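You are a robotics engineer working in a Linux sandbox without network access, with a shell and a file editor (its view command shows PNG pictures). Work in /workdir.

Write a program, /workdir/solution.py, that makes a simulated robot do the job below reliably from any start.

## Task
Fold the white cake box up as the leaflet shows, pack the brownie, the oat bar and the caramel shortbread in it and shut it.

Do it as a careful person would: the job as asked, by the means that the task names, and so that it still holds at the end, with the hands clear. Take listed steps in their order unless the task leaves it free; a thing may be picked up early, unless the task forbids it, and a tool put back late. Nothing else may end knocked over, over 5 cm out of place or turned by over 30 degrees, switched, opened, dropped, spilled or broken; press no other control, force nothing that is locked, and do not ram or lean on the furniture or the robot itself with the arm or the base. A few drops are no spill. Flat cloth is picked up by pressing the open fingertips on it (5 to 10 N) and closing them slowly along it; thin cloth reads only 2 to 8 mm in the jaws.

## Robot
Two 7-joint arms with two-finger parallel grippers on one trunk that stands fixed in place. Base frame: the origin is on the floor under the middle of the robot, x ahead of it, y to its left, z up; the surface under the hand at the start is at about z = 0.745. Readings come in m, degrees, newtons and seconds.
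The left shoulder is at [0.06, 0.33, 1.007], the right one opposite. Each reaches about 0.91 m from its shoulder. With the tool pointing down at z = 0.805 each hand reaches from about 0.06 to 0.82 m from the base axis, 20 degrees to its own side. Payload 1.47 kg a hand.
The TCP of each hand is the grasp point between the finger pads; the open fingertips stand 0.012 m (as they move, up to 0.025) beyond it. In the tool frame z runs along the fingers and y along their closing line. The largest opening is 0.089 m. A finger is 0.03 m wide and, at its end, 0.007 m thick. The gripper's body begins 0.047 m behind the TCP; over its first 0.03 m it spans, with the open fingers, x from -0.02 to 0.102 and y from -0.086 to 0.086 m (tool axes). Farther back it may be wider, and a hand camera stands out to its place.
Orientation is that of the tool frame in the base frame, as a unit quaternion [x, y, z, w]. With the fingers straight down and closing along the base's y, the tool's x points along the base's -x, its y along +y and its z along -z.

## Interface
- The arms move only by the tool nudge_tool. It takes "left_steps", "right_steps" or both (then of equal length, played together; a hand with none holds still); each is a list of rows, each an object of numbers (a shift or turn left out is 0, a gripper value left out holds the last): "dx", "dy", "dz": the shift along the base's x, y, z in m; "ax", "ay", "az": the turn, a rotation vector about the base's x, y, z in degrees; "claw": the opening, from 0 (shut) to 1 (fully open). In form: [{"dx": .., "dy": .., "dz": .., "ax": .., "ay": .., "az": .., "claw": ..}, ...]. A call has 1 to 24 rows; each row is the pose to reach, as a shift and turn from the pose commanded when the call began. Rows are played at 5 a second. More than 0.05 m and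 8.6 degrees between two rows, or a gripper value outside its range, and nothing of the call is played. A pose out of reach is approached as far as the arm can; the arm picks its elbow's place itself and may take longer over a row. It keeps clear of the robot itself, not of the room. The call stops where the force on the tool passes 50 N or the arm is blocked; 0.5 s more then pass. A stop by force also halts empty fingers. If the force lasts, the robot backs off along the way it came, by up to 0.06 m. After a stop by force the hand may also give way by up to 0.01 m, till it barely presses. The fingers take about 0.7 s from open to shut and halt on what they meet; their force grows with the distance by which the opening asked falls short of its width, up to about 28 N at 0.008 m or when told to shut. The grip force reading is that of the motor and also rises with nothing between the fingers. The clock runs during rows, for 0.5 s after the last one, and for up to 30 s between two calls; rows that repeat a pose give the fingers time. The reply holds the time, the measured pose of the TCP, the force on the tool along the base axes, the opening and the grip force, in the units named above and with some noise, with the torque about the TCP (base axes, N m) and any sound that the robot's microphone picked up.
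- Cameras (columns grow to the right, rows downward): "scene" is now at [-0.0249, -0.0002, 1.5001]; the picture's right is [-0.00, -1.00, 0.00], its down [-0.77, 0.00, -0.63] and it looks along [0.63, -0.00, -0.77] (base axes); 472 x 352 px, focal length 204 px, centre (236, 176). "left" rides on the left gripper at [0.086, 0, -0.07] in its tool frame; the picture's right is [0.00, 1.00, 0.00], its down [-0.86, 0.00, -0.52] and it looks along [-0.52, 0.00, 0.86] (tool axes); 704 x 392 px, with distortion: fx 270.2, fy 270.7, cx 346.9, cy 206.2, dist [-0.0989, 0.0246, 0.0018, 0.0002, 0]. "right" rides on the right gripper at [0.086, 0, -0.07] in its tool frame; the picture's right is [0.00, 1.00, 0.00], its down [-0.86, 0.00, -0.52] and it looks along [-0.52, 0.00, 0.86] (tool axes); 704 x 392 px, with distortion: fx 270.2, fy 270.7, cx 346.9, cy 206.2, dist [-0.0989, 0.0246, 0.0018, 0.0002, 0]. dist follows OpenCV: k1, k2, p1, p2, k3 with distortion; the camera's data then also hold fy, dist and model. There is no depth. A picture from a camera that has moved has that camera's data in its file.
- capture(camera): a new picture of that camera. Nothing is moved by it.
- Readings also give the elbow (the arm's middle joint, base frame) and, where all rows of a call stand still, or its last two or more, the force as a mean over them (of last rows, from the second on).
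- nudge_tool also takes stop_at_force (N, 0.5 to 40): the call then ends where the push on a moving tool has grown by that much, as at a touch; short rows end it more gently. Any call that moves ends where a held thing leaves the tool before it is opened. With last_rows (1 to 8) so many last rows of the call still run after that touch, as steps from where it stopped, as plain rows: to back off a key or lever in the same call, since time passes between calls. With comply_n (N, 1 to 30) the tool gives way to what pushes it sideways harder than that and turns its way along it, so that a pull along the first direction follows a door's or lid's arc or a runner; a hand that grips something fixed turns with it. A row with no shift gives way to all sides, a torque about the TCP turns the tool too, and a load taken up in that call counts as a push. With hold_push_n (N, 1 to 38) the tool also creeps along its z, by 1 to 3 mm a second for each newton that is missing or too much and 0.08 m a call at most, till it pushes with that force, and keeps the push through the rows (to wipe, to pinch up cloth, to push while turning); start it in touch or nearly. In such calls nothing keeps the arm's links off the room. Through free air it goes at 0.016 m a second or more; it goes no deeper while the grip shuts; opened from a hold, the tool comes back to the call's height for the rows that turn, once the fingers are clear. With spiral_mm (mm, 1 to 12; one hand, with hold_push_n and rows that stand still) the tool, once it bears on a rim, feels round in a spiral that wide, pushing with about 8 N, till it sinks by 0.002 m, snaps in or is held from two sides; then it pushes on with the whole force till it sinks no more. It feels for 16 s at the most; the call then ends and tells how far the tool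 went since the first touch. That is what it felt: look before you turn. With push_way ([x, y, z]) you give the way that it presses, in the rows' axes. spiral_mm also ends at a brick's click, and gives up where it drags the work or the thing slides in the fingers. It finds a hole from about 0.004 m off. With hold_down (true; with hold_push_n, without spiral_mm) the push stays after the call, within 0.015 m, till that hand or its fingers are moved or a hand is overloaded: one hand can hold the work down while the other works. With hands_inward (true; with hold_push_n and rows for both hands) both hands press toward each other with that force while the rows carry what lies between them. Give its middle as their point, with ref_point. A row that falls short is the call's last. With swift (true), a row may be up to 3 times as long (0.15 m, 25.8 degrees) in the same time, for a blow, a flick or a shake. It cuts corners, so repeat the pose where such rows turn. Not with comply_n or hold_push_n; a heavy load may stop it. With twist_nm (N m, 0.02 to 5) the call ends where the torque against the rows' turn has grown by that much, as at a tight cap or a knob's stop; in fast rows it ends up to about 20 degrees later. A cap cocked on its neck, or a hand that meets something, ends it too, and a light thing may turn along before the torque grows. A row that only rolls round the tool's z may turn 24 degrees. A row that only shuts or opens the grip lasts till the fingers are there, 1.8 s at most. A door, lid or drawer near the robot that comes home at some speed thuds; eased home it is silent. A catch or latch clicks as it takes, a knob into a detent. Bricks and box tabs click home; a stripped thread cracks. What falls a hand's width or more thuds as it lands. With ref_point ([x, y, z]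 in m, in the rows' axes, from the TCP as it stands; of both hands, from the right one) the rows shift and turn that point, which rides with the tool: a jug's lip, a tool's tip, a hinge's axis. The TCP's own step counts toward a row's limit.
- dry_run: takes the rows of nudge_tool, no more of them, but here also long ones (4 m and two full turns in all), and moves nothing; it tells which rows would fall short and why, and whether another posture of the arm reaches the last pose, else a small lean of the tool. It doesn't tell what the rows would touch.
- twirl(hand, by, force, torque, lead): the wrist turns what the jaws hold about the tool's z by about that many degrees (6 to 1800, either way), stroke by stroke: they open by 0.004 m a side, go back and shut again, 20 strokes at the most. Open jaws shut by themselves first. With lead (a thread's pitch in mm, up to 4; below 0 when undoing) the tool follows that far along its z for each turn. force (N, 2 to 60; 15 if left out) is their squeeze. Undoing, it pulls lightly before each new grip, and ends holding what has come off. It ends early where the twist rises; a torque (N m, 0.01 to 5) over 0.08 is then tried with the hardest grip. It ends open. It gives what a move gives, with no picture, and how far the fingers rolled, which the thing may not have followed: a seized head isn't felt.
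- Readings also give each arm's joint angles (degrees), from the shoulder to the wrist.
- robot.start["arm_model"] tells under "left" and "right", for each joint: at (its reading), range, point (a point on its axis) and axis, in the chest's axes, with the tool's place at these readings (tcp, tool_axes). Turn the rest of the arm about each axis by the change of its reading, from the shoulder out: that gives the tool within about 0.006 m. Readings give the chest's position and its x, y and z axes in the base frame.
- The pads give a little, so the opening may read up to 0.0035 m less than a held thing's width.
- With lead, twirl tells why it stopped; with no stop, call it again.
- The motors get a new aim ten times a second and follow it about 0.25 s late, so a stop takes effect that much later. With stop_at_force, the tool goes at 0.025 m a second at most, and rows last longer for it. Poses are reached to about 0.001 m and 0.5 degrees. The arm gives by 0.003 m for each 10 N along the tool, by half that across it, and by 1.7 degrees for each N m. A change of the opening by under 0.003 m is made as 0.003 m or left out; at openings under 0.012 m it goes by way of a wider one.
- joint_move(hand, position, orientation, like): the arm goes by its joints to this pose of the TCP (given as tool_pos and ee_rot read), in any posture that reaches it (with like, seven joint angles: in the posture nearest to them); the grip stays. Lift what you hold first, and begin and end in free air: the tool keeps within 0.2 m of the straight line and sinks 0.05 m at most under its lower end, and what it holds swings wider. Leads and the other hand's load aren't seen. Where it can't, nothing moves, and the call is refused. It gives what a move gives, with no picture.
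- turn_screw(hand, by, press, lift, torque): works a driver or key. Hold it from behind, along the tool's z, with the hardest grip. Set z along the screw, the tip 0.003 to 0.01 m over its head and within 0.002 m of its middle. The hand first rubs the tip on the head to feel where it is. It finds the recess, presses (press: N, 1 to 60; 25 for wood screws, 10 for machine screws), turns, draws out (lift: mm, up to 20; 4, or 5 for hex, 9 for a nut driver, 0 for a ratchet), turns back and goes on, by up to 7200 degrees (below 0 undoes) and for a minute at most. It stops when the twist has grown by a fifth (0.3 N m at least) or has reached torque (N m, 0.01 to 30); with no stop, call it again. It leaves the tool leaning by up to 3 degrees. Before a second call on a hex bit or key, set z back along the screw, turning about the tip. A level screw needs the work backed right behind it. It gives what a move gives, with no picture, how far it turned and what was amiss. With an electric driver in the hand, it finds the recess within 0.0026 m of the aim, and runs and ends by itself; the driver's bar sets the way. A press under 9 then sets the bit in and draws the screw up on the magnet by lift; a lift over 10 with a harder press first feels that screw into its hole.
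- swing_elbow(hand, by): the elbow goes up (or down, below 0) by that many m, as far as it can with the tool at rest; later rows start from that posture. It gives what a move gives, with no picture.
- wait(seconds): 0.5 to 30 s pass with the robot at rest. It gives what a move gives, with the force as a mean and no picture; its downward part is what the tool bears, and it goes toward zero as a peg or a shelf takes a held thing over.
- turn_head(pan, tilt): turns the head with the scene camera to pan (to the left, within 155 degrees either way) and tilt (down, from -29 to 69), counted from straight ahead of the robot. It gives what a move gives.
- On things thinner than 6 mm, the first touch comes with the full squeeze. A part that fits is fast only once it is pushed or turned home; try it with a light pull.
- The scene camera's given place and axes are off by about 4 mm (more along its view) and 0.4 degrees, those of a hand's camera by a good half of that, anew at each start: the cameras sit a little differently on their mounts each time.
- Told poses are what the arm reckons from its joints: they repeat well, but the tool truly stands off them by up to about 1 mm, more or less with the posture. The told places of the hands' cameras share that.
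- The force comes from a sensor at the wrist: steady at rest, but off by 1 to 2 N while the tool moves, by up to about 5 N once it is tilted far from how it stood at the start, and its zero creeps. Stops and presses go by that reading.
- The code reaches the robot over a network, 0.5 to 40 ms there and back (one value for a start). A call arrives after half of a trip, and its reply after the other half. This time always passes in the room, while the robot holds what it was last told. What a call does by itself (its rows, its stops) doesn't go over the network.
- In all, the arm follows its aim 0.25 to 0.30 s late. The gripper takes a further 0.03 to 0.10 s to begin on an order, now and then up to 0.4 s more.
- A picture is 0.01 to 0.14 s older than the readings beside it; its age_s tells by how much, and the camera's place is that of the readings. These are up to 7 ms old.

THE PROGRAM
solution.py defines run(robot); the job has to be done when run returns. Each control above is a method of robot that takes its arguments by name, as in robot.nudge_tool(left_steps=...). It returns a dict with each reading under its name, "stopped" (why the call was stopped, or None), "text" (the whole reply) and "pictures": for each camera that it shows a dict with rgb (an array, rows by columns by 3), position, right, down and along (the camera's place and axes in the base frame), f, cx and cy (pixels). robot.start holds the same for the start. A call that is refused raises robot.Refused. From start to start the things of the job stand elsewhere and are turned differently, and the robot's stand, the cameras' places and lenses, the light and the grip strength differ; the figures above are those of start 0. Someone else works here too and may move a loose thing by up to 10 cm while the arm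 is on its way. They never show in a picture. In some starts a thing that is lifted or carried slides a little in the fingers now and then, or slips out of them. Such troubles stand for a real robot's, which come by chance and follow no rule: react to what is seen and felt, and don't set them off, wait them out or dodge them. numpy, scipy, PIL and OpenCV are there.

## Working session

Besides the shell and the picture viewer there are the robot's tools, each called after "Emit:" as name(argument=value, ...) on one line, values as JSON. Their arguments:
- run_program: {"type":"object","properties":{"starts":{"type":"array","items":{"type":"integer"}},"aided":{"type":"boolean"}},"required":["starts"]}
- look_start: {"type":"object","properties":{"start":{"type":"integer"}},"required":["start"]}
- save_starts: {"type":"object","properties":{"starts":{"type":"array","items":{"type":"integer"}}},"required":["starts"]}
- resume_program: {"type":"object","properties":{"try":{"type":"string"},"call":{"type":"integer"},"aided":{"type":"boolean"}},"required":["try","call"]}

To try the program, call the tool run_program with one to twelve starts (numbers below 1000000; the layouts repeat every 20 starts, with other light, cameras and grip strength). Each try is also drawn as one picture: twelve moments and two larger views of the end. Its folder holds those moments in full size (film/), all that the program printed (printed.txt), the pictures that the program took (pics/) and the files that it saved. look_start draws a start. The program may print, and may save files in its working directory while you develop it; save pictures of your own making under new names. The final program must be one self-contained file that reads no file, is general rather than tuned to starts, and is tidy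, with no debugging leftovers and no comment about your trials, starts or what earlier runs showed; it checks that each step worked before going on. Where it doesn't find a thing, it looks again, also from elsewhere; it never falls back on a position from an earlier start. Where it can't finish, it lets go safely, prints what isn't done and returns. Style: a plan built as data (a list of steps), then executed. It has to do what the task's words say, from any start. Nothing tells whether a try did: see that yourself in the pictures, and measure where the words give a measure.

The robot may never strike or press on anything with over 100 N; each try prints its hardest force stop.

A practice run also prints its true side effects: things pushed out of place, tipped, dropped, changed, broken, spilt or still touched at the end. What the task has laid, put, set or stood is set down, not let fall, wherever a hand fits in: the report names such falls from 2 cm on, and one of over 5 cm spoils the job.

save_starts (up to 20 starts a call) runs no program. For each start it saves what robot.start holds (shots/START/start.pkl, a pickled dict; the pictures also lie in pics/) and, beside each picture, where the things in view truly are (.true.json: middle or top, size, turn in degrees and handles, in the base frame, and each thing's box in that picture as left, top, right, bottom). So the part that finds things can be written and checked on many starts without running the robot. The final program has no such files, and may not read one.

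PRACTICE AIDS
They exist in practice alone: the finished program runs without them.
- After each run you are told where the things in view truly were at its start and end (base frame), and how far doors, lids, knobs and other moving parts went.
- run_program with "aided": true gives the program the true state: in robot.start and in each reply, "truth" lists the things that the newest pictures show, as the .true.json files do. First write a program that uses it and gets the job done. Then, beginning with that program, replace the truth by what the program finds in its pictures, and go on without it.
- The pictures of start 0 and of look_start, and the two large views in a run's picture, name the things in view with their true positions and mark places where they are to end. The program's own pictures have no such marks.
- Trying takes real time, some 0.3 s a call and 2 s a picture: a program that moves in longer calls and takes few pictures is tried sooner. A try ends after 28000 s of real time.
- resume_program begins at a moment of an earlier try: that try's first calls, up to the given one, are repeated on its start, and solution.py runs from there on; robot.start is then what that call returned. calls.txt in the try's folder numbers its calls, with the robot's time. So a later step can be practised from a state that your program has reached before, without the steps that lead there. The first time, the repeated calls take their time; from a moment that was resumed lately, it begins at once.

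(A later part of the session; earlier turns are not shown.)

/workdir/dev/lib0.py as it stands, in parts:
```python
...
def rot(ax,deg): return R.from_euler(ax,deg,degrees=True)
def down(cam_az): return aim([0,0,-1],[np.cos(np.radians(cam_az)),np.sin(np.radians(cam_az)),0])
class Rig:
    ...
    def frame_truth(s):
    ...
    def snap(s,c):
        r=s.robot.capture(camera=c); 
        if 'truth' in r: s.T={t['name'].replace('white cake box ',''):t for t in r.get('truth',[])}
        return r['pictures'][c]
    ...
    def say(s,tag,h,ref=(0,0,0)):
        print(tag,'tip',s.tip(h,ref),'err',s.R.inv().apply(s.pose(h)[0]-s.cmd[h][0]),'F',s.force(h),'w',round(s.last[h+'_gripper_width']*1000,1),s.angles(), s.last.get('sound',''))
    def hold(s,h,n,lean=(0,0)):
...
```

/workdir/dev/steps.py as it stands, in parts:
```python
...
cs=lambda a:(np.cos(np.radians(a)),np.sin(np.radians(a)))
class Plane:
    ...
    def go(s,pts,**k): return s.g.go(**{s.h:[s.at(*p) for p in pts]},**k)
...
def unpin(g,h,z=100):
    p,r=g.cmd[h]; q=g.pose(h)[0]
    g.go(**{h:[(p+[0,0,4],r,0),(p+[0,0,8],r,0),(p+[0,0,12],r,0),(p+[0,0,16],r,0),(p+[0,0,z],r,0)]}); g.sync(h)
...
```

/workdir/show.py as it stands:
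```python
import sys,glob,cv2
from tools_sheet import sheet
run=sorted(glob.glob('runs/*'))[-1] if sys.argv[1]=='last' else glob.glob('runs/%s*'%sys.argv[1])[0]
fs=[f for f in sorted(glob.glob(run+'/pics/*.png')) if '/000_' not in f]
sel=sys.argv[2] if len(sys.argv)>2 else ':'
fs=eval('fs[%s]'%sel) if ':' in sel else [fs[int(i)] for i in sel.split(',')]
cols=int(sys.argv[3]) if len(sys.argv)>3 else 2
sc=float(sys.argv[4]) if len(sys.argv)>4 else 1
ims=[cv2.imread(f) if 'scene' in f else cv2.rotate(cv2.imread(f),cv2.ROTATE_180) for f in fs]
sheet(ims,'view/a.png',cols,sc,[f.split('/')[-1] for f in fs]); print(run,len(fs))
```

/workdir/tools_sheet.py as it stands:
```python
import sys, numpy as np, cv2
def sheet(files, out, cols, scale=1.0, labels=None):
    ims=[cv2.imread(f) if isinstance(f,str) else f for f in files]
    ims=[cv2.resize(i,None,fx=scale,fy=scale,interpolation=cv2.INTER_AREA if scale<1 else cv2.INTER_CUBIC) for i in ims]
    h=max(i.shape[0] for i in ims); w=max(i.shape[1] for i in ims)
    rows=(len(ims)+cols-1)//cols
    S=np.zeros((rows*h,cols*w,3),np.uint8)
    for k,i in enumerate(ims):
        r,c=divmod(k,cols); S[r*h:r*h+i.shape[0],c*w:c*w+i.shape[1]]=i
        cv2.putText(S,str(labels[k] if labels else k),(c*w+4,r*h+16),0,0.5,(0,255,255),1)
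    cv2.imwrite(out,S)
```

Emit:
resume_program(try="023_start2", call=122, aided=true)

```text
start 2: the program ran to its end; ended at 264 s after 19 calls; force stops 0; side effects: none; picture: runs/030_start2/film.png
truly, at the start (base frame, m): white cake box middle [0.518, 0.152, 0.746], turned -1.0 degrees; brownie middle [0.614, -0.191, 0.765], turned 131.0 degrees; white cake box inside top [0.518, 0.153, 0.748], turned -1.0 degrees; oat bar middle [0.542, -0.245, 0.764], turned 124.0 degrees; caramel shortbread middle [0.469, -0.298, 0.764], turned 129.0 degrees; white cake box left side middle [0.406, 0.154, 0.746], turned to 0.0 degrees (shut 90.0, open 0.0); white cake box left front ear middle [0.403, 0.036, 0.746], turned to -0.0 degrees (shut 90.0, open 0.0); white cake box front wall middle [0.515, 0.034, 0.746], turned to -0.0 degrees (shut 90.0, open 0.0); white cake box wall top middle [0.515, 0.005, 0.746], turned to -0.0 degrees (shut 90.0, open 0.0); white cake box inner wall middle [0.514, -0.023, 0.746], turned to 0.0 degrees (shut 90.0, open 0.0); white cake box left back ear middle [0.408, 0.271, 0.746], turned to 0.0 degrees (shut 90.0, open 0.0); white cake box back wall middle [0.52, 0.269, 0.746], turned to -0.0 degrees (shut 90.0, open 0.0); white cake box right side middle [0.63, 0.149, 0.746], turned to 0.0 degrees (shut 90.0, open 0.0); serving slate middle [0.542, -0.245, 0.749], turned 127.0 degrees; white cake box right front ear middle [0.627, 0.032, 0.746], turned to -0.0 degrees (shut 90.0, open 0.0); white cake box right back ear middle [0.632, 0.266, 0.746], turned to 0.0 degrees (shut 90.0, open 0.0)
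truly, at the end (base frame, m): white cake box middle [0.513, 0.147, 0.747], turned -1.0 degrees; brownie middle [0.614, -0.191, 0.765], turned 131.0 degrees; white cake box inside top [0.513, 0.149, 0.748], turned -1.0 degrees; oat bar middle [0.542, -0.245, 0.764], turned 124.0 degrees; caramel shortbread middle [0.469, -0.298, 0.764], turned 129.0 degrees; white cake box inner wall middle [0.511, 0.048, 0.802], turned to 71.9 degrees (shut 90.0, open 0.0); white cake box wall top middle [0.511, 0.024, 0.79], turned to 37.4 degrees (shut 90.0, open 0.0); white cake box left back ear middle [0.409, 0.258, 0.771], turned to -39.7 degrees (shut 90.0, open 0.0); white cake box left side middle [0.426, 0.148, 0.772], turned to 88.4 degrees (shut 90.0, open 0.0); white cake box front wall middle [0.511, 0.039, 0.767], turned to 52.2 degrees (shut 90.0, open 0.0); white cake box left front ear middle [0.454, 0.058, 0.773], turned to 87.3 degrees (shut 90.0, open 0.0); white cake box right front ear middle [0.57, 0.056, 0.773], turned to 87.2 degrees (shut 90.0, open 0.0); white cake box back wall middle [0.515, 0.264, 0.746], turned to -0.0 degrees (shut 90.0, open 0.0); white cake box right side middle [0.6, 0.146, 0.772], turned to 88.4 degrees (shut 90.0, open 0.0); white cake box right back ear middle [0.62, 0.256, 0.771], turned to -39.1 degrees (shut 90.0, open 0.0); white cake box left lid wing middle [0.414, 0.381, 0.747], turned to 0.2 degrees (shut 90.0, open 0.0)
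truly, parts that move: white cake box left side turns from 90 (shut) to 0 (open) degrees: 0 at the start, 0 to 88.4 on the way, 88.4 at the end; white cake box left front ear turns from 90 (shut) to 0 (open) degrees: -0 at the start, -0 to 90 on the way, 87.3 at the end; white cake box front wall turns from 90 (shut) to 0 (open) degrees: -0 at the start, -0 to 90.6 on the way, 52.2 at the end; white cake box wall top turns from 90 (shut) to 0 (open) degrees: -0 at the start, -0 to 70.1 on the way, 37.4 at the end; white cake box inner wall turns from 90 (shut) to 0 (open) degrees: 0 at the start, 0 to 121.8 on the way, 71.9 at the end; white cake box left back ear turns from 90 (shut) to 0 (open) degrees: 0 at the start, -39.8 to 0 on the way, -39.7 at the end; white cake box back wall turns from 90 (shut) to 0 (open) degrees: -0 at the start, -1.7 to 0.3 on the way, -0 at the end; white cake box right side turns from 90 (shut) to 0 (open) degrees: 0 at the start, 0 to 88.4 on the way, 88.4 at the end
frame [512.7 149.6 745. ] -0.37
unpinned tip [ 0.4 56.5 73.8] err [0. 0. 0.] F [0.3 0.2 0.6] w 0.0 FW=90 IW=121 LS=88 RS=88 WT=59 | [0 0 2] 0 t0 
loose tip [ -1.1 -88.6  18.1] err [ 0.4 -0.3 -0.3] F [-0.6  0.2  2.9] w 13.6 FW=90 IW=120 LS=88 RS=88 WT=52 | [ 0 -3  2] -1 t0 
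2.5
above tip [-63.  -83.2  79.5] err [-1.1  0.7 -0.4] F [-3.7  5.1  1.7] w 0.0 FW=90 IW=120 LS=88 RS=88 WT=52 | [ 3 -6  1] -1 t0 
z 60 tip [-62.9 -84.3  60.2] err [-1.1 -0.3  0.2] F [-5.7  2.   3.1] w 0.0 FW=90 IW=120 LS=88 RS=88 WT=52 | [ 3 -5  2] -1 t0 
z 56 tip [-63.3 -84.4  55.8] err [-1.3 -0.4 -0.2] F [-5.2  1.1  2.4] w 0.0 FW=90 IW=120 LS=88 RS=88 WT=52 | [ 2 -4  2] -1 t0 
z 52 tip [-62.4 -85.   55.3] err [-0.6 -0.9  3.3] F [-8.1  1.9  9. ] w 0.0 FW=90 IW=120 LS=88 RS=88 WT=52 | [ 2 -4  2] -1 t0 
z 48 tip [-62.  -85.4  55. ] err [-0.2 -1.2  6.9] F [-9.3  2.8 14.7] w 0.0 FW=90 IW=120 LS=88 RS=88 WT=53 | [ 2 -5  2] -1 t0 
z 44 tip [-61.8 -85.7  54.5] err [-0.1 -1.5 10.4] F [-12.3   4.4  22.2] w 0.0 FW=90 IW=117 LS=88 RS=88 WT=57 | [ 2 -5  3] -1 t1 
z 40 tip [-61.3 -86.3  53.4] err [ 0.4 -2.  13.3] F [-14.6   5.7  27.3] w 0.0 FW=90 IW=107 LS=88 RS=88 WT=68 | [ 3 -5  4] -1 t1 
pinch tip [  1.2 -92.7  15.5] err [ 3.1 -4.3 -3.1] F [ 7.6 -2.7  0.1] w 9.6 FW=90 IW=110 LS=88 RS=88 WT=70 | [ 2 -4  2] -1 t1 
off tip [-62.3  59.4  99.5] err [-0.3 -0.5 -0.5] F [0.1 0.2 0.8] w 0.0 FW=90 IW=111 LS=88 RS=88 WT=69 | [ 0 -1  3] -1 t1 
open tip [ -0.8 -88.3  19.1] err [ 0.6  0.  -0.4] F [-0.2  0.6  1. ] w 40.3 FW=87 IW=95 LS=88 RS=88 WT=51 | [ 0 -8  2] -1 t0 
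free tip [ -1.3 -88.3 123.6] err [ 0.1  0.  -1.2] F [-0.5  0.2  0.2] w 69.6 FW=52 IW=72 LS=88 RS=88 WT=37 | [ 0 -3  2] -1 t0
```

```bash
cd /workdir; cat > dev/e5.py <<'E'
def roll2(g,h,X,bend=50):
    def at(din,dout,z,r=down(0)): return g.P([X,-91.5-(din+dout)/2,z],r,dout-din)
    def push(fw,b,rho=35):
        q=51.2*np.array(cs(fw))+6.6*np.array(cs(fw+10))+rho*np.array(cs(fw+b))+1.5*np.array(cs(fw+b-90))+[0,1.5]
        return at(q[0]+7,q[0]+67,q[1])
    g.go(**{h:[at(55,115,120),at(55,115,78)]})
    g.go(**{h:[push(fw,bend) for fw in (50,60,70,80,90)]+[push(90,b) for b in (65,75)]+[at(-36,16,61)]},step=6); g.say('level',h)
    for part in ((10,20,30),(40,50,60),(70,80,90)):
        g.go(**{h:[at(-(2+6*psi/90)-36*c,np.interp(psi,(10,30),(12,1.5)),60-6*psi/90-36*s) for psi in part for c,s in[cs(psi)]]},step=2); g.say(f'psi {part}',h)
    P=at(-8.1,1.5,18); g.go(**{h:[(P[0],P[1],0)]*3}); g.say('pinch',h)
def run(robot):
    g=Rig(robot); g.snap('left'); g.snap('right'); g.frame_truth(); g.w['right']=0; g.w['left']=0
    h='left'; g.show=('FW','WT','IW','LS','RS')
    roll2(g,'right',35)
    unpin(g,'left',80); g.say('unpinned',h)
    p,r=g.cmd['right']; g.go(right=[(p,r,11)]*3); g.say('loose','right'); print(g.last['right_grasp_force'])
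    r=rot('y',-5)*rot('x',-20)*down(90)
    g.go(left=[g.P([-50,0,85],r,0),g.P([-50,-82,80],r,0)]); g.say('above',h); g.snap('left'); g.snap('scene')
    g.go(left=[g.P([-50,-82,58],r,0)],step=3)
    for n in (15,22,29,36): g.hold(h,n)
    p,rr=g.cmd['right']; g.go(right=[(p,rr,0)]*3); g.say('pinch','right'); g.snap('left')
    unpin(g,'left',40); g.go(left=[g.P([-50,60,100],r,0)]); g.say('off',h)
    g.go(right=[(p,rr,w) for w in (12,16,20,30,40)]); g.say('open','right')
    g.go(right=[(p+[0,0,100],rr,70)]); g.snap('right'); g.say('free','right')
E
cat dev/lib0.py dev/steps.py dev/e5.py > solution.py
```

```text
(no output)
```

Emit:
resume_program(try="023_start2", call=102, aided=true)

```text
start 2: the program ran to its end; ended at 265 s after 29 calls; force stops 0; side effects: none; picture: runs/031_start2/film.png
truly, at the start (base frame, m): white cake box middle [0.518, 0.152, 0.746], turned -1.0 degrees; brownie middle [0.614, -0.191, 0.765], turned 131.0 degrees; white cake box inside top [0.518, 0.153, 0.748], turned -1.0 degrees; oat bar middle [0.542, -0.245, 0.764], turned 124.0 degrees; caramel shortbread middle [0.469, -0.298, 0.764], turned 129.0 degrees; white cake box left side middle [0.406, 0.154, 0.746], turned to 0.0 degrees (shut 90.0, open 0.0); white cake box left front ear middle [0.403, 0.036, 0.746], turned to -0.0 degrees (shut 90.0, open 0.0); white cake box front wall middle [0.515, 0.034, 0.746], turned to -0.0 degrees (shut 90.0, open 0.0); white cake box wall top middle [0.515, 0.005, 0.746], turned to -0.0 degrees (shut 90.0, open 0.0); white cake box inner wall middle [0.514, -0.023, 0.746], turned to 0.0 degrees (shut 90.0, open 0.0); white cake box left back ear middle [0.408, 0.271, 0.746], turned to 0.0 degrees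 (shut 90.0, open 0.0); white cake box back wall middle [0.52, 0.269, 0.746], turned to -0.0 degrees (shut 90.0, open 0.0); white cake box right side middle [0.63, 0.149, 0.746], turned to 0.0 degrees (shut 90.0, open 0.0); serving slate middle [0.542, -0.245, 0.749], turned 127.0 degrees; white cake box right front ear middle [0.627, 0.032, 0.746], turned to -0.0 degrees (shut 90.0, open 0.0); white cake box right back ear middle [0.632, 0.266, 0.746], turned to 0.0 degrees (shut 90.0, open 0.0)
truly, at the end (base frame, m): white cake box middle [0.512, 0.146, 0.746], turned 0.0 degrees; brownie middle [0.614, -0.191, 0.765], turned 131.0 degrees; white cake box inside top [0.512, 0.148, 0.748], turned 0.0 degrees; oat bar middle [0.542, -0.245, 0.764], turned 124.0 degrees; caramel shortbread middle [0.469, -0.298, 0.764], turned 129.0 degrees; white cake box inner wall middle [0.512, 0.048, 0.801], turned to 70.8 degrees (shut 90.0, open 0.0); white cake box wall top middle [0.512, 0.023, 0.79], turned to 40.5 degrees (shut 90.0, open 0.0); white cake box right front ear middle [0.57, 0.056, 0.773], turned to 87.2 degrees (shut 90.0, open 0.0); white cake box left back ear middle [0.407, 0.257, 0.771], turned to -39.7 degrees (shut 90.0, open 0.0); white cake box left side middle [0.425, 0.146, 0.772], turned to 88.4 degrees (shut 90.0, open 0.0); white cake box front wall middle [0.512, 0.039, 0.767], turned to 52.2 degrees (shut 90.0, open 0.0); white cake box back wall middle [0.513, 0.263, 0.747], turned to 0.0 degrees (shut 90.0, open 0.0); white cake box left front ear middle [0.454, 0.057, 0.773], turned to 87.3 degrees (shut 90.0, open 0.0); white cake box right side middle [0.599, 0.146, 0.772], turned to 88.4 degrees (shut 90.0, open 0.0); white cake box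 right back ear middle [0.618, 0.256, 0.771], turned to -39.1 degrees (shut 90.0, open 0.0); white cake box lid middle [0.513, 0.375, 0.747], turned to -0.0 degrees (shut 90.0, open 0.0)
truly, parts that move: white cake box left side turns from 90 (shut) to 0 (open) degrees: 0 at the start, 0 to 88.4 on the way, 88.4 at the end; white cake box left front ear turns from 90 (shut) to 0 (open) degrees: -0 at the start, -0 to 90.2 on the way, 87.3 at the end; white cake box front wall turns from 90 (shut) to 0 (open) degrees: -0 at the start, -0 to 90.6 on the way, 52.2 at the end; white cake box wall top turns from 90 (shut) to 0 (open) degrees: -0 at the start, -0 to 71.8 on the way, 40.5 at the end; white cake box inner wall turns from 90 (shut) to 0 (open) degrees: 0 at the start, 0 to 125.2 on the way, 70.8 at the end; white cake box left back ear turns from 90 (shut) to 0 (open) degrees: 0 at the start, -39.8 to 0 on the way, -39.7 at the end; white cake box back wall turns from 90 (shut) to 0 (open) degrees: -0 at the start, -0.4 to 0.3 on the way, 0 at the end; white cake box right side turns from 90 (shut) to 0 (open) degrees: 0 at the start, 0 to 88.5 on the way, 88.4 at the end
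frame [512.6 150.  745. ] -0.43
level tip [ 35.1 -80.   61.9] err [0.1 1.5 0.9] F [0.1 0.6 3.3] w 51.9 FW=90 IW=61 LS=87 RS=86 WT=27 | [0 0 1] 0 t0 
psi (10, 20, 30) tip [ 35.3 -74.7  41. ] err [0.2 0.1 1. ] F [-2.2 -2.3  4.7] w 36.8 FW=90 IW=91 LS=87 RS=86 WT=29 | [0 0 1] 0 t0 
psi (40, 50, 60) tip [ 36.3 -80.2  27.3] err [1.2 0.1 2.4] F [-0.2 -1.2  4.9] w 26.4 FW=90 IW=121 LS=87 RS=86 WT=25 | [0 0 1] 0 t0 
psi (70, 80, 90) tip [ 36.3 -84.2  23.3] err [1.1 4.  5.5] F [0.2 1.7 7.3] w 18.0 FW=90 IW=125 LS=87 RS=87 WT=36 | [0 0 1] 0 t0 
pinch tip [ 36.  -87.8  20. ] err [1.  0.5 2.1] F [ 0.  -0.6  4.3] w 11.3 FW=91 IW=123 LS=87 RS=87 WT=52 | [0 0 1] 0 t0 
unpinned tip [-0.4 55.9 73.7] err [0. 0. 0.] F [0.1 0.2 0.5] w 0.0 FW=90 IW=121 LS=88 RS=88 WT=58 | [-1  0  2] 0 t0 
loose tip [ 36.2 -88.3  19.7] err [1.2 0.2 1.8] F [-0.6 -0.1  0.3] w 13.3 FW=90 IW=122 LS=88 RS=88 WT=50 | [-1 -2  2] 0 t0 
5.5
above tip [-48.5 -81.1  79.8] err [ 1.4  0.9 -0.2] F [0.4 3.  0.6] w 0.0 FW=90 IW=122 LS=88 RS=88 WT=51 | [ 0 -3  2] 0 t0 
 hold 1 tip [-48.2 -81.6  53.8] err [ 1.5  0.7 -4.3] F [ 0.7  1.  13.3] w 0.0 FW=90 IW=120 LS=88 RS=88 WT=55 | [-1 -3  1] 0 t0 
 hold 1 tip [-48.1 -80.6  52.5] err [ 0.1  1.1 -1.4] F [-1.1  0.4 22.6] w 0.0 FW=90 IW=107 LS=88 RS=88 WT=69 | [-1 -3  1] 0 t0 
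 hold 1 tip [-48.1 -80.6  52.4] err [-0.2  0.2 -0.2] F [ 1.2 -0.3 27.3] w 0.0 FW=90 IW=107 LS=88 RS=88 WT=70 | [-1 -2  1] 0 t0 
 hold 1 tip [-48.1 -80.7  52.1] err [-0.1 -0.  -0.3] F [-0.1 -0.7 35.1] w 0.0 FW=90 IW=106 LS=88 RS=88 WT=70 | [-1 -2  1] 0 t0 
pinch tip [ 36.4 -89.6  18.4] err [ 1.3 -1.1  0.5] F [ 0.5 -3.5  0. ] w 10.7 FW=90 IW=109 LS=88 RS=88 WT=69 | [-1 -2  1] 0 t0 
off tip [-49.9  60.3 100.5] err [0.2 0.3 0.5] F [0.1 0.1 0.6] w 0.0 FW=90 IW=108 LS=88 RS=88 WT=72 | [-1  0  2] 0 t0 
open tip [ 35.9 -88.4  20.9] err [ 0.9 -0.   2. ] F [-0.4  0.7  0.9] w 40.3 FW=87 IW=93 LS=88 RS=88 WT=53 | [-1 -7  1] 0 t0 
free tip [ 35.5 -88.6 123.6] err [ 0.5 -0.4 -0.7] F [-0.9 -0.2 -0.2] w 69.9 FW=52 IW=71 LS=88 RS=88 WT=40 | [-1 -4  1] 0 t0
```

```bash
cd /workdir; python3 show.py last -4: 2 1.4
```

```text
runs/031_start2 4
```

View /workdir/view/a.png

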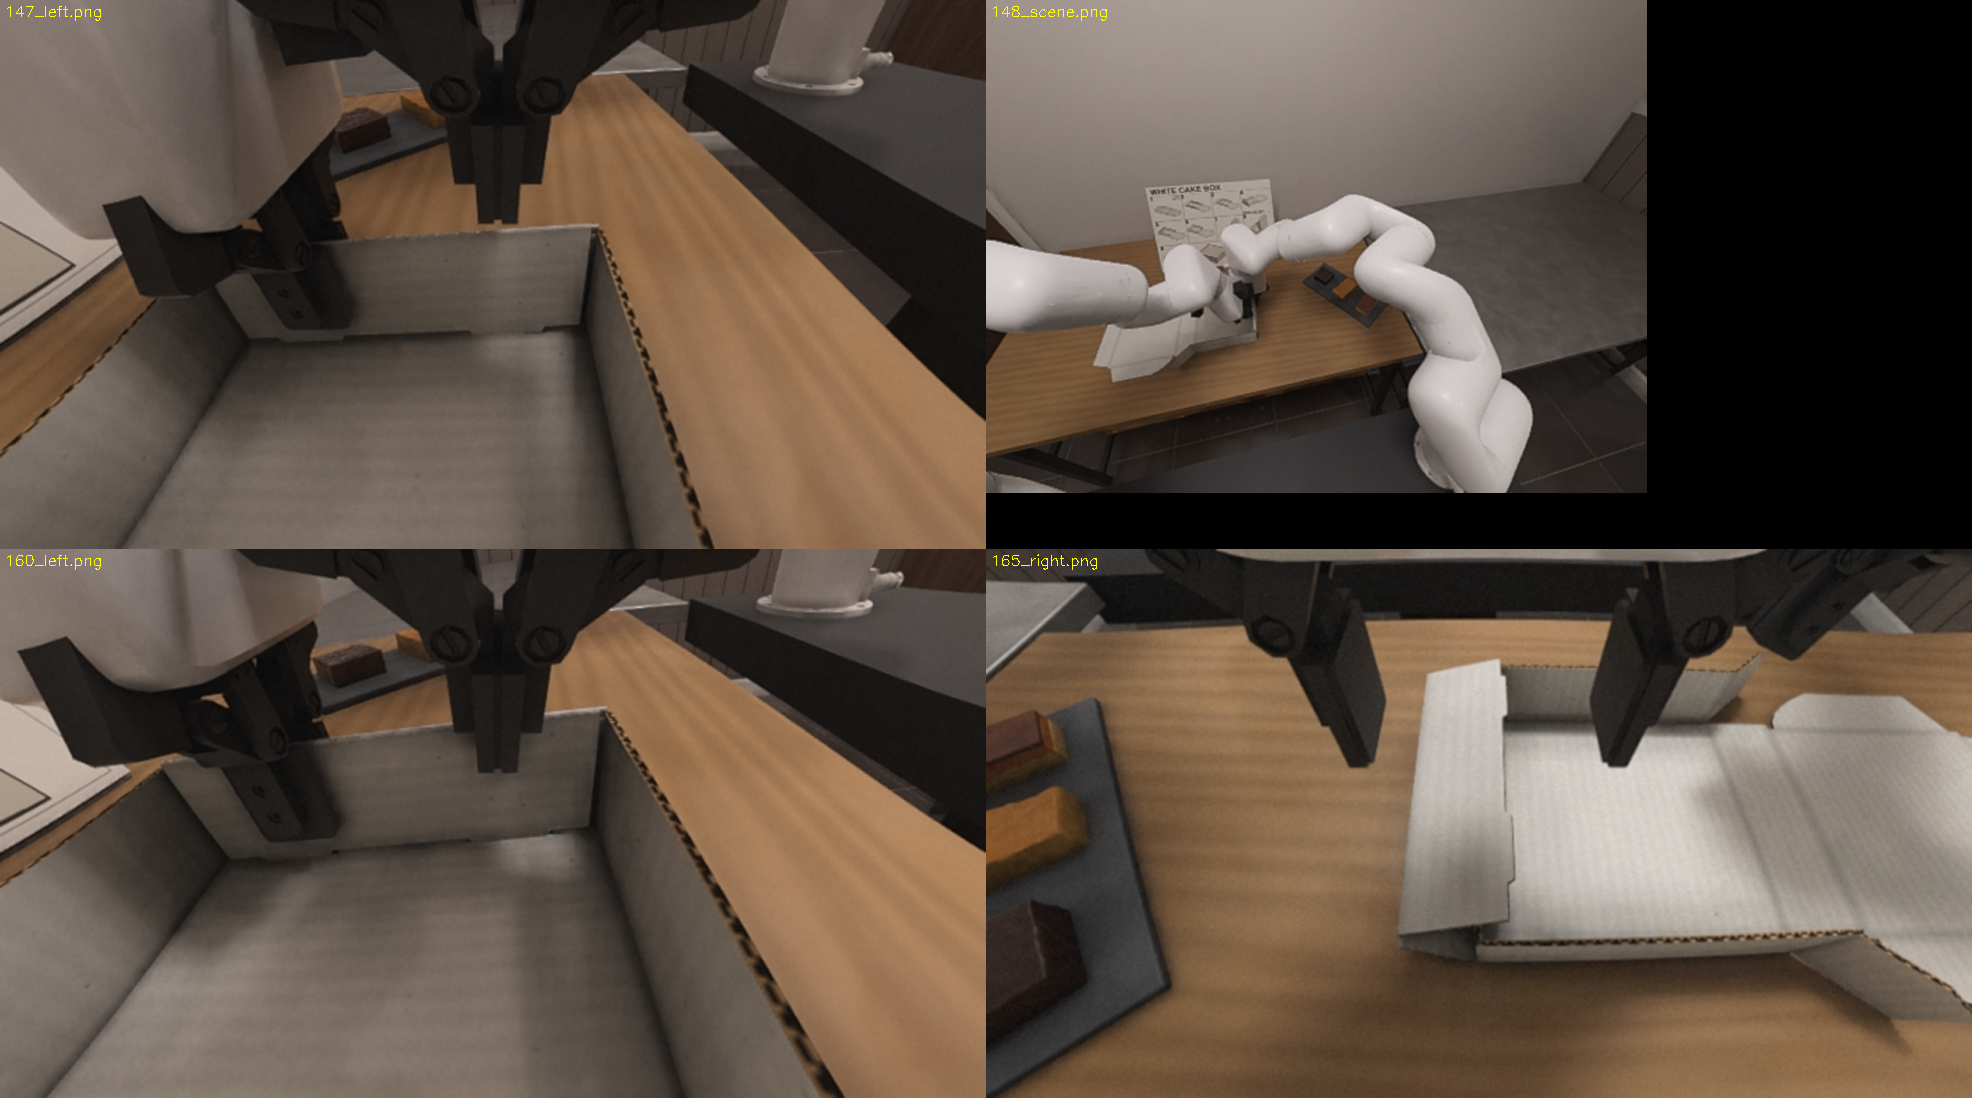

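```bash
cd /workdir; tail -30 runs/031_start2/calls.txt | tr '\n' ';'; cat > dev/e5.py <<'E'
def run(robot):
    g=Rig(robot); g.snap('left'); g.snap('right'); g.frame_truth(); g.w['right']=11; g.w['left']=0
    h='left'; g.show=('FW','WT','IW','LS','RS')
    def sayr(t): g.say(t,'right'); print('    grip',g.last['right_grasp_force'])
    sayr('start')
    g.go(right=[g.P([35,-88.5,19],down(0),16),g.P([35,-88.5,7],down(0),16)],step=2); sayr('low')
    p,rr=g.cmd['right']; g.go(right=[(p,rr,0)]*3); sayr('pinch'); g.snap('left')
    r=rot('y',-5)*rot('x',-20)*down(90)
    g.go(left=[g.P([-50,-82,58],r,0)],step=3)
    for n in (15,25,35): g.hold(h,n)
    g.snap('left')
    for w in (3,6,9):
        g.go(right=[(p,rr,w)]*3); sayr(f'w {w}')
    unpin(g,'left',40); g.go(left=[g.P([-50,60,100],r,0)]); g.say('off',h)
    g.go(right=[(p,rr,w) for w in (12,16,20,30,40)]); g.say('open','right')
    g.go(right=[(p+[0,0,100],rr,70)]); g.snap('right'); g.say('free','right')
E
cat dev/lib0.py dev/steps.py dev/e5.py > solution.py
```

```text
102 219.2 s capture;103 219.2 s capture;104 219.3 s capture;105 222.6 s nudge_tool;106 227.5 s nudge_tool;107 231.0 s nudge_tool;108 233.3 s nudge_tool;109 235.2 s nudge_tool;110 236.9 s nudge_tool;111 238.6 s nudge_tool;112 240.2 s nudge_tool;113 241.9 s nudge_tool;114 241.9 s capture;115 241.9 s capture;116 244.1 s nudge_tool;117 245.8 s nudge_tool;118 247.3 s nudge_tool;119 249.1 s nudge_tool;120 250.6 s nudge_tool;121 252.3 s nudge_tool;122 253.8 s nudge_tool;123 255.6 s nudge_tool;124 257.1 s nudge_tool;125 258.4 s nudge_tool;126 258.4 s capture;127 260.1 s nudge_tool;128 261.5 s nudge_tool;129 263.6 s nudge_tool;130 264.7 s nudge_tool;131 264.7 s capture;
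```

Emit:
resume_program(try="031_start2", call=113, aided=true)

```text
start 2: the program ran to its end; ended at 274 s after 25 calls; force stops 0; side effects: none; picture: runs/032_start2/film.png
truly, at the start (base frame, m): white cake box middle [0.518, 0.152, 0.746], turned -1.0 degrees; brownie middle [0.614, -0.191, 0.765], turned 131.0 degrees; white cake box inside top [0.518, 0.153, 0.748], turned -1.0 degrees; oat bar middle [0.542, -0.245, 0.764], turned 124.0 degrees; caramel shortbread middle [0.469, -0.298, 0.764], turned 129.0 degrees; white cake box left side middle [0.406, 0.154, 0.746], turned to 0.0 degrees (shut 90.0, open 0.0); white cake box left front ear middle [0.403, 0.036, 0.746], turned to -0.0 degrees (shut 90.0, open 0.0); white cake box front wall middle [0.515, 0.034, 0.746], turned to -0.0 degrees (shut 90.0, open 0.0); white cake box wall top middle [0.515, 0.005, 0.746], turned to -0.0 degrees (shut 90.0, open 0.0); white cake box inner wall middle [0.514, -0.023, 0.746], turned to 0.0 degrees (shut 90.0, open 0.0); white cake box left back ear middle [0.408, 0.271, 0.746], turned to 0.0 degrees (shut 90.0, open 0.0); white cake box back wall middle [0.52, 0.269, 0.746], turned to -0.0 degrees (shut 90.0, open 0.0); white cake box right side middle [0.63, 0.149, 0.746], turned to 0.0 degrees (shut 90.0, open 0.0); serving slate middle [0.542, -0.245, 0.749], turned 127.0 degrees; white cake box right front ear middle [0.627, 0.032, 0.746], turned to -0.0 degrees (shut 90.0, open 0.0); white cake box right back ear middle [0.632, 0.266, 0.746], turned to 0.0 degrees (shut 90.0, open 0.0)
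truly, at the end (base frame, m): white cake box middle [0.512, 0.146, 0.746], turned 0.0 degrees; brownie middle [0.614, -0.191, 0.765], turned 131.0 degrees; white cake box inside top [0.512, 0.147, 0.748], turned 0.0 degrees; oat bar middle [0.542, -0.245, 0.764], turned 124.0 degrees; caramel shortbread middle [0.469, -0.298, 0.764], turned 129.0 degrees; white cake box inner wall middle [0.512, 0.046, 0.802], turned to 71.0 degrees (shut 90.0, open 0.0); white cake box wall top middle [0.512, 0.023, 0.79], turned to 36.9 degrees (shut 90.0, open 0.0); white cake box right front ear middle [0.57, 0.056, 0.773], turned to 87.2 degrees (shut 90.0, open 0.0); white cake box front wall middle [0.512, 0.038, 0.767], turned to 52.2 degrees (shut 90.0, open 0.0); white cake box left back ear middle [0.406, 0.256, 0.771], turned to -39.7 degrees (shut 90.0, open 0.0); white cake box left side middle [0.425, 0.146, 0.772], turned to 88.1 degrees (shut 90.0, open 0.0); white cake box left front ear middle [0.454, 0.056, 0.773], turned to 87.2 degrees (shut 90.0, open 0.0); white cake box back wall middle [0.512, 0.263, 0.746], turned to 0.0 degrees (shut 90.0, open 0.0); white cake box right side middle [0.6, 0.146, 0.772], turned to 88.1 degrees (shut 90.0, open 0.0); white cake box right back ear middle [0.617, 0.256, 0.771], turned to -39.1 degrees (shut 90.0, open 0.0); white cake box lid middle [0.512, 0.375, 0.746], turned to -0.0 degrees (shut 90.0, open 0.0)
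truly, parts that move: white cake box left side turns from 90 (shut) to 0 (open) degrees: 0 at the start, 0 to 88.1 on the way, 88.1 at the end; white cake box left front ear turns from 90 (shut) to 0 (open) degrees: -0 at the start, -0 to 90.2 on the way, 87.2 at the end; white cake box front wall turns from 90 (shut) to 0 (open) degrees: -0 at the start, -0 to 90.6 on the way, 52.2 at the end; white cake box wall top turns from 90 (shut) to 0 (open) degrees: -0 at the start, -0 to 65.5 on the way, 36.9 at the end; white cake box inner wall turns from 90 (shut) to 0 (open) degrees: 0 at the start, 0 to 125.2 on the way, 71 at the end; white cake box left back ear turns from 90 (shut) to 0 (open) degrees: 0 at the start, -39.8 to 0 on the way, -39.7 at the end; white cake box back wall turns from 90 (shut) to 0 (open) degrees: -0 at the start, -1 to 0.3 on the way, 0 at the end; white cake box right side turns from 90 (shut) to 0 (open) degrees: 0 at the start, 0 to 88.1 on the way, 88.1 at the end
frame [513.2 146.6 745. ] -0.16
start tip [ 36.3 -86.9  19.5] err [0. 0. 0.] F [-0.1 -2.7  0.2] w 12.8 FW=90 IW=122 LS=88 RS=88 WT=51 | [0 0 2] 0 t0 
    grip 4.4
low tip [ 34.1 -86.6   7.8] err [-0.9  1.9  0.8] F [-0.4 -1.8  5.2] w 14.5 FW=90 IW=121 LS=88 RS=88 WT=51 | [-1 -1  1] 0 t0 
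    grip 3.1
pinch tip [ 33.8 -87.1   6.4] err [-1.2  1.5 -0.8] F [-0.7 -1.3  4.5] w 9.3 FW=90 IW=121 LS=88 RS=88 WT=58 | [-2  1  2] 0 t0 
    grip 21.8
 hold 3 tip [-50.3 -79.9  71.8] err [-0.8  2.2 13.7] F [ 0.6  0.3 14.9] w 0.0 FW=90 IW=118 LS=88 RS=88 WT=61 | [-1  1  2] 0 t0 
 hold 2 tip [-50.3 -79.8  70.1] err [-0.5  0.2 -1.8] F [-1.2  0.1 24.6] w 0.0 FW=90 IW=117 LS=88 RS=88 WT=62 | [-1  1  1] 0 t0 
 hold 2 tip [-52.4 -79.5  66.9] err [-2.4  0.3 -3.3] F [-0.1 -0.2 34.9] w 0.0 FW=90 IW=115 LS=88 RS=88 WT=65 | [-1  1  1] 0 t0 
w 3 tip [ 34.2 -86.9   3.8] err [-2.1  2.  -3.4] F [-2.7 -2.2  0.2] w 9.3 FW=90 IW=114 LS=88 RS=88 WT=65 | [-1  1  1] 0 t0 
    grip 13.9
w 6 tip [ 34.3 -86.9   3.6] err [-2.1  1.9 -3.6] F [-2.5 -1.8  0.3] w 9.3 FW=90 IW=114 LS=88 RS=88 WT=66 | [-1  1  1] 0 t0 
    grip 8.7
w 9 tip [ 34.6 -86.5   1.2] err [-1.6  2.3 -5.8] F [ 0.1 -0.8 -4.9] w 16.8 FW=90 IW=117 LS=88 RS=88 WT=63 | [-1 -1  1] 0 t0 
    grip 15.7
off tip [-50.5  59.  100.5] err [-0.6 -1.   0.5] F [0.2 0.2 0.4] w 0.0 FW=90 IW=117 LS=88 RS=88 WT=62 | [-2  2  2] 0 t0 
open tip [ 33.  -86.9   5.6] err [-1.9  1.5 -2.5] F [-0.2 -0.1  0.2] w 40.0 FW=87 IW=96 LS=88 RS=88 WT=47 | [ -2 -12   2] -1 t0 
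free tip [ 32.7 -86.8 111. ] err [-2.3  1.6 -2.5] F [-0.4 -0.1 -0.5] w 69.9 FW=52 IW=71 LS=88 RS=88 WT=37 | [-1 -1  1] 0 t0
```

```bash
cd /workdir; cat > dev/e5.py <<'E'
def run(robot):
    g=Rig(robot); g.snap('left'); g.snap('right'); g.frame_truth(); g.w['right']=11; g.w['left']=0
    h='left'; g.show=('FW','WT','IW','LS','RS')
    def sayr(t): g.say(t,'right'); print('    grip',g.last['right_grasp_force'])
    r=rot('y',-15)*rot('x',-20)*down(90); rr=rot('y',12)*down(0)
    g.go(left=[g.P([-55,-82,80],r,0)]); g.say('above',h)
    sayr('start')
    g.go(right=[g.P([35,-88.5,19],down(0),16),g.P([38,-88.5,13],rr,16)],step=2); sayr('low')
    p,rr=g.cmd['right']; g.go(right=[(p,rr,0)]*3); sayr('pinch'); g.snap('left')
    g.go(left=[g.P([-55,-82,60],r,0)],step=3); g.say('near',h)
    for n in (15,25,35): g.hold(h,n)
    g.snap('left')
    for w in (3,6):
        g.go(right=[(p,rr,w)]*3); sayr(f'w {w}')
    unpin(g,'left',40); g.go(left=[g.P([-50,60,100],r,0)]); g.say('off',h)
    g.go(right=[(p,rr,w) for w in (12,16,20,30,40)]); g.say('open','right')
    g.go(right=[(p+[0,0,100],rr,70)]); g.snap('right'); g.say('free','right')
E
cat dev/lib0.py dev/steps.py dev/e5.py > solution.py
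```

```text
(no output)
```

Emit:
resume_program(try="031_start2", call=113, aided=true)

```text
start 2: the program ran to its end; ended at 270 s after 23 calls; force stops 0; side effects: none; picture: runs/033_start2/film.png
truly, at the start (base frame, m): white cake box middle [0.518, 0.152, 0.746], turned -1.0 degrees; brownie middle [0.614, -0.191, 0.765], turned 131.0 degrees; white cake box inside top [0.518, 0.153, 0.748], turned -1.0 degrees; oat bar middle [0.542, -0.245, 0.764], turned 124.0 degrees; caramel shortbread middle [0.469, -0.298, 0.764], turned 129.0 degrees; white cake box left side middle [0.406, 0.154, 0.746], turned to 0.0 degrees (shut 90.0, open 0.0); white cake box left front ear middle [0.403, 0.036, 0.746], turned to -0.0 degrees (shut 90.0, open 0.0); white cake box front wall middle [0.515, 0.034, 0.746], turned to -0.0 degrees (shut 90.0, open 0.0); white cake box wall top middle [0.515, 0.005, 0.746], turned to -0.0 degrees (shut 90.0, open 0.0); white cake box inner wall middle [0.514, -0.023, 0.746], turned to 0.0 degrees (shut 90.0, open 0.0); white cake box left back ear middle [0.408, 0.271, 0.746], turned to 0.0 degrees (shut 90.0, open 0.0); white cake box back wall middle [0.52, 0.269, 0.746], turned to -0.0 degrees (shut 90.0, open 0.0); white cake box right side middle [0.63, 0.149, 0.746], turned to 0.0 degrees (shut 90.0, open 0.0); serving slate middle [0.542, -0.245, 0.749], turned 127.0 degrees; white cake box right front ear middle [0.627, 0.032, 0.746], turned to -0.0 degrees (shut 90.0, open 0.0); white cake box right back ear middle [0.632, 0.266, 0.746], turned to 0.0 degrees (shut 90.0, open 0.0)
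truly, at the end (base frame, m): white cake box middle [0.513, 0.148, 0.747], turned 0.0 degrees; brownie middle [0.614, -0.191, 0.765], turned 131.0 degrees; white cake box inside top [0.513, 0.15, 0.748], turned 0.0 degrees; oat bar middle [0.542, -0.245, 0.764], turned 124.0 degrees; caramel shortbread middle [0.469, -0.298, 0.764], turned 129.0 degrees; white cake box wall top middle [0.512, 0.059, 0.798], turned to 79.7 degrees (shut 90.0, open 0.0); white cake box right front ear middle [0.57, 0.059, 0.773], turned to 89.6 degrees (shut 90.0, open 0.0); white cake box inner wall middle [0.512, 0.063, 0.774], turned to 99.4 degrees (shut 90.0, open 0.0); white cake box front wall middle [0.512, 0.056, 0.772], turned to 89.5 degrees (shut 90.0, open 0.0); white cake box left back ear middle [0.408, 0.259, 0.772], turned to -39.7 degrees (shut 90.0, open 0.0); white cake box left side middle [0.426, 0.149, 0.772], turned to 88.9 degrees (shut 90.0, open 0.0); white cake box back wall middle [0.513, 0.265, 0.747], turned to -0.0 degrees (shut 90.0, open 0.0); white cake box right side middle [0.6, 0.147, 0.772], turned to 88.9 degrees (shut 90.0, open 0.0); white cake box left front ear middle [0.454, 0.06, 0.773], turned to 89.6 degrees (shut 90.0, open 0.0); white cake box right back ear middle [0.618, 0.258, 0.772], turned to -39.1 degrees (shut 90.0, open 0.0); white cake box lid middle [0.514, 0.377, 0.746], turned to 0.0 degrees (shut 90.0, open 0.0)
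truly, parts that move: white cake box left side turns from 90 (shut) to 0 (open) degrees: 0 at the start, 0 to 88.9 on the way, 88.9 at the end; white cake box left front ear turns from 90 (shut) to 0 (open) degrees: -0 at the start, -0 to 90 on the way, 89.6 at the end; white cake box front wall turns from 90 (shut) to 0 (open) degrees: -0 at the start, -0 to 90.6 on the way, 89.5 at the end; white cake box wall top turns from 90 (shut) to 0 (open) degrees: -0 at the start, -0 to 81.1 on the way, 79.7 at the end; white cake box inner wall turns from 90 (shut) to 0 (open) degrees: 0 at the start, 0 to 121.7 on the way, 99.4 at the end; white cake box left back ear turns from 90 (shut) to 0 (open) degrees: 0 at the start, -39.8 to 0 on the way, -39.7 at the end; white cake box back wall turns from 90 (shut) to 0 (open) degrees: -0 at the start, -1.3 to 0.1 on the way, -0 at the end; white cake box right side turns from 90 (shut) to 0 (open) degrees: 0 at the start, 0 to 88.9 on the way, 88.9 at the end
frame [513.2 146.6 745. ] -0.16
above tip [-55.6 -83.6  80.1] err [-0.4 -1.6  0.2] F [0.3 0.1 0.5] w 0.0 FW=90 IW=121 LS=88 RS=88 WT=52 | [-1  2  2] 0 t0 
start tip [ 35.3 -84.4  19.8] err [-1.1  2.6  0.3] F [-0.5  0.1 -0.1] w 12.5 FW=90 IW=121 LS=88 RS=88 WT=52 | [-1  2  2] 0 t0 
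    grip 3.7
low tip [ 36.1 -87.1  11.4] err [-1.7  1.2 -1.6] F [-1.3 -0.9  3. ] w 17.1 FW=90 IW=122 LS=88 RS=88 WT=47 | [ 0 -3  1] 0 t0 
    grip 2.0
pinch tip [ 36.1 -86.7  10.4] err [-1.7  1.6 -2.8] F [-0.9 -0.1  0.8] w 9.3 FW=91 IW=122 LS=88 RS=88 WT=58 | [-1  2  3] 0 t1 
    grip 21.6
near tip [-55.5 -83.3  60.3] err [-0.4 -1.3  0.3] F [0.4 0.2 0.8] w 0.0 FW=90 IW=121 LS=88 RS=88 WT=59 | [0 2 3] 0 t1 
 hold 2 tip [-55.  -83.8  56.4] err [-0.2 -1.6 -3.7] F [-0.3  0.5 14.4] w 0.0 FW=90 IW=120 LS=88 RS=88 WT=60 | [0 1 3] 0 t1 
 hold 1 tip [-54.9 -83.6  56.3] err [-0.2  0.4 -0.3] F [ 0.   0.  24.9] w 0.0 FW=90 IW=119 LS=88 RS=88 WT=60 | [0 1 2] 0 t1 
 hold 2 tip [-55.  -83.5  55.9] err [-0.3  0.3 -0.5] F [-0.5 -0.4 35.9] w 0.0 FW=90 IW=117 LS=88 RS=88 WT=63 | [0 1 2] 0 t0 
w 3 tip [ 36.7 -87.2  10.5] err [-1.4  1.3 -2.6] F [ 2.3 -1.1  0.2] w 9.3 FW=90 IW=104 LS=89 RS=89 WT=77 | [0 1 2] 0 t0 
    grip 13.6
  NOTE ['heard: click, click']
w 6 tip [ 36.5 -87.3  10.4] err [-1.5  1.2 -2.7] F [1.8 0.4 0.3] w 9.6 FW=90 IW=99 LS=89 RS=89 WT=81 | [0 1 2] 0 t0 
    grip 9.0
off tip [-49.7  60.1 100.5] err [0.2 0.1 0.5] F [0.4 0.9 0.7] w 0.0 FW=90 IW=99 LS=89 RS=89 WT=81 | [0 1 2] 0 t0 
open tip [ 36.4 -87.   12. ] err [-1.8  1.4 -2. ] F [-0.4  0.1  0.1] w 40.0 FW=90 IW=99 LS=89 RS=89 WT=80 | [0 1 2] 0 t0 
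free tip [ 37.3 -87.  116.8] err [-2.1  1.4 -2.7] F [-0.1 -0.2 -0.6] w 70.5 FW=90 IW=99 LS=89 RS=89 WT=80 | [0 1 2] 0 t0
```

```bash
cd /workdir
python3 rect.py; cp view/a.png view/b.png; ls pics runs/002_start1/pics runs/003_start1/pics
```

```text
pics:

runs/002_start1/pics:
000_left.json
000_left.png
000_right.json
000_right.png
000_scene.json
000_scene.png
002_left.json
002_left.png
004_left.json
004_left.png
007_left.json
007_left.png
009_left.json
009_left.png
011_left.json
011_left.png
012_scene.json
012_scene.png

runs/003_start1/pics:
000_left.json
000_left.png
000_right.json
000_right.png
000_scene.json
000_scene.png
003_left.json
003_left.png
006_left.json
006_left.png
008_left.json
008_left.png
010_left.json
010_left.png
015_right.json
015_right.png
018_right.json
018_right.png
020_right.json
020_right.png
022_right.json
022_right.png
025_right.json
025_right.png
```

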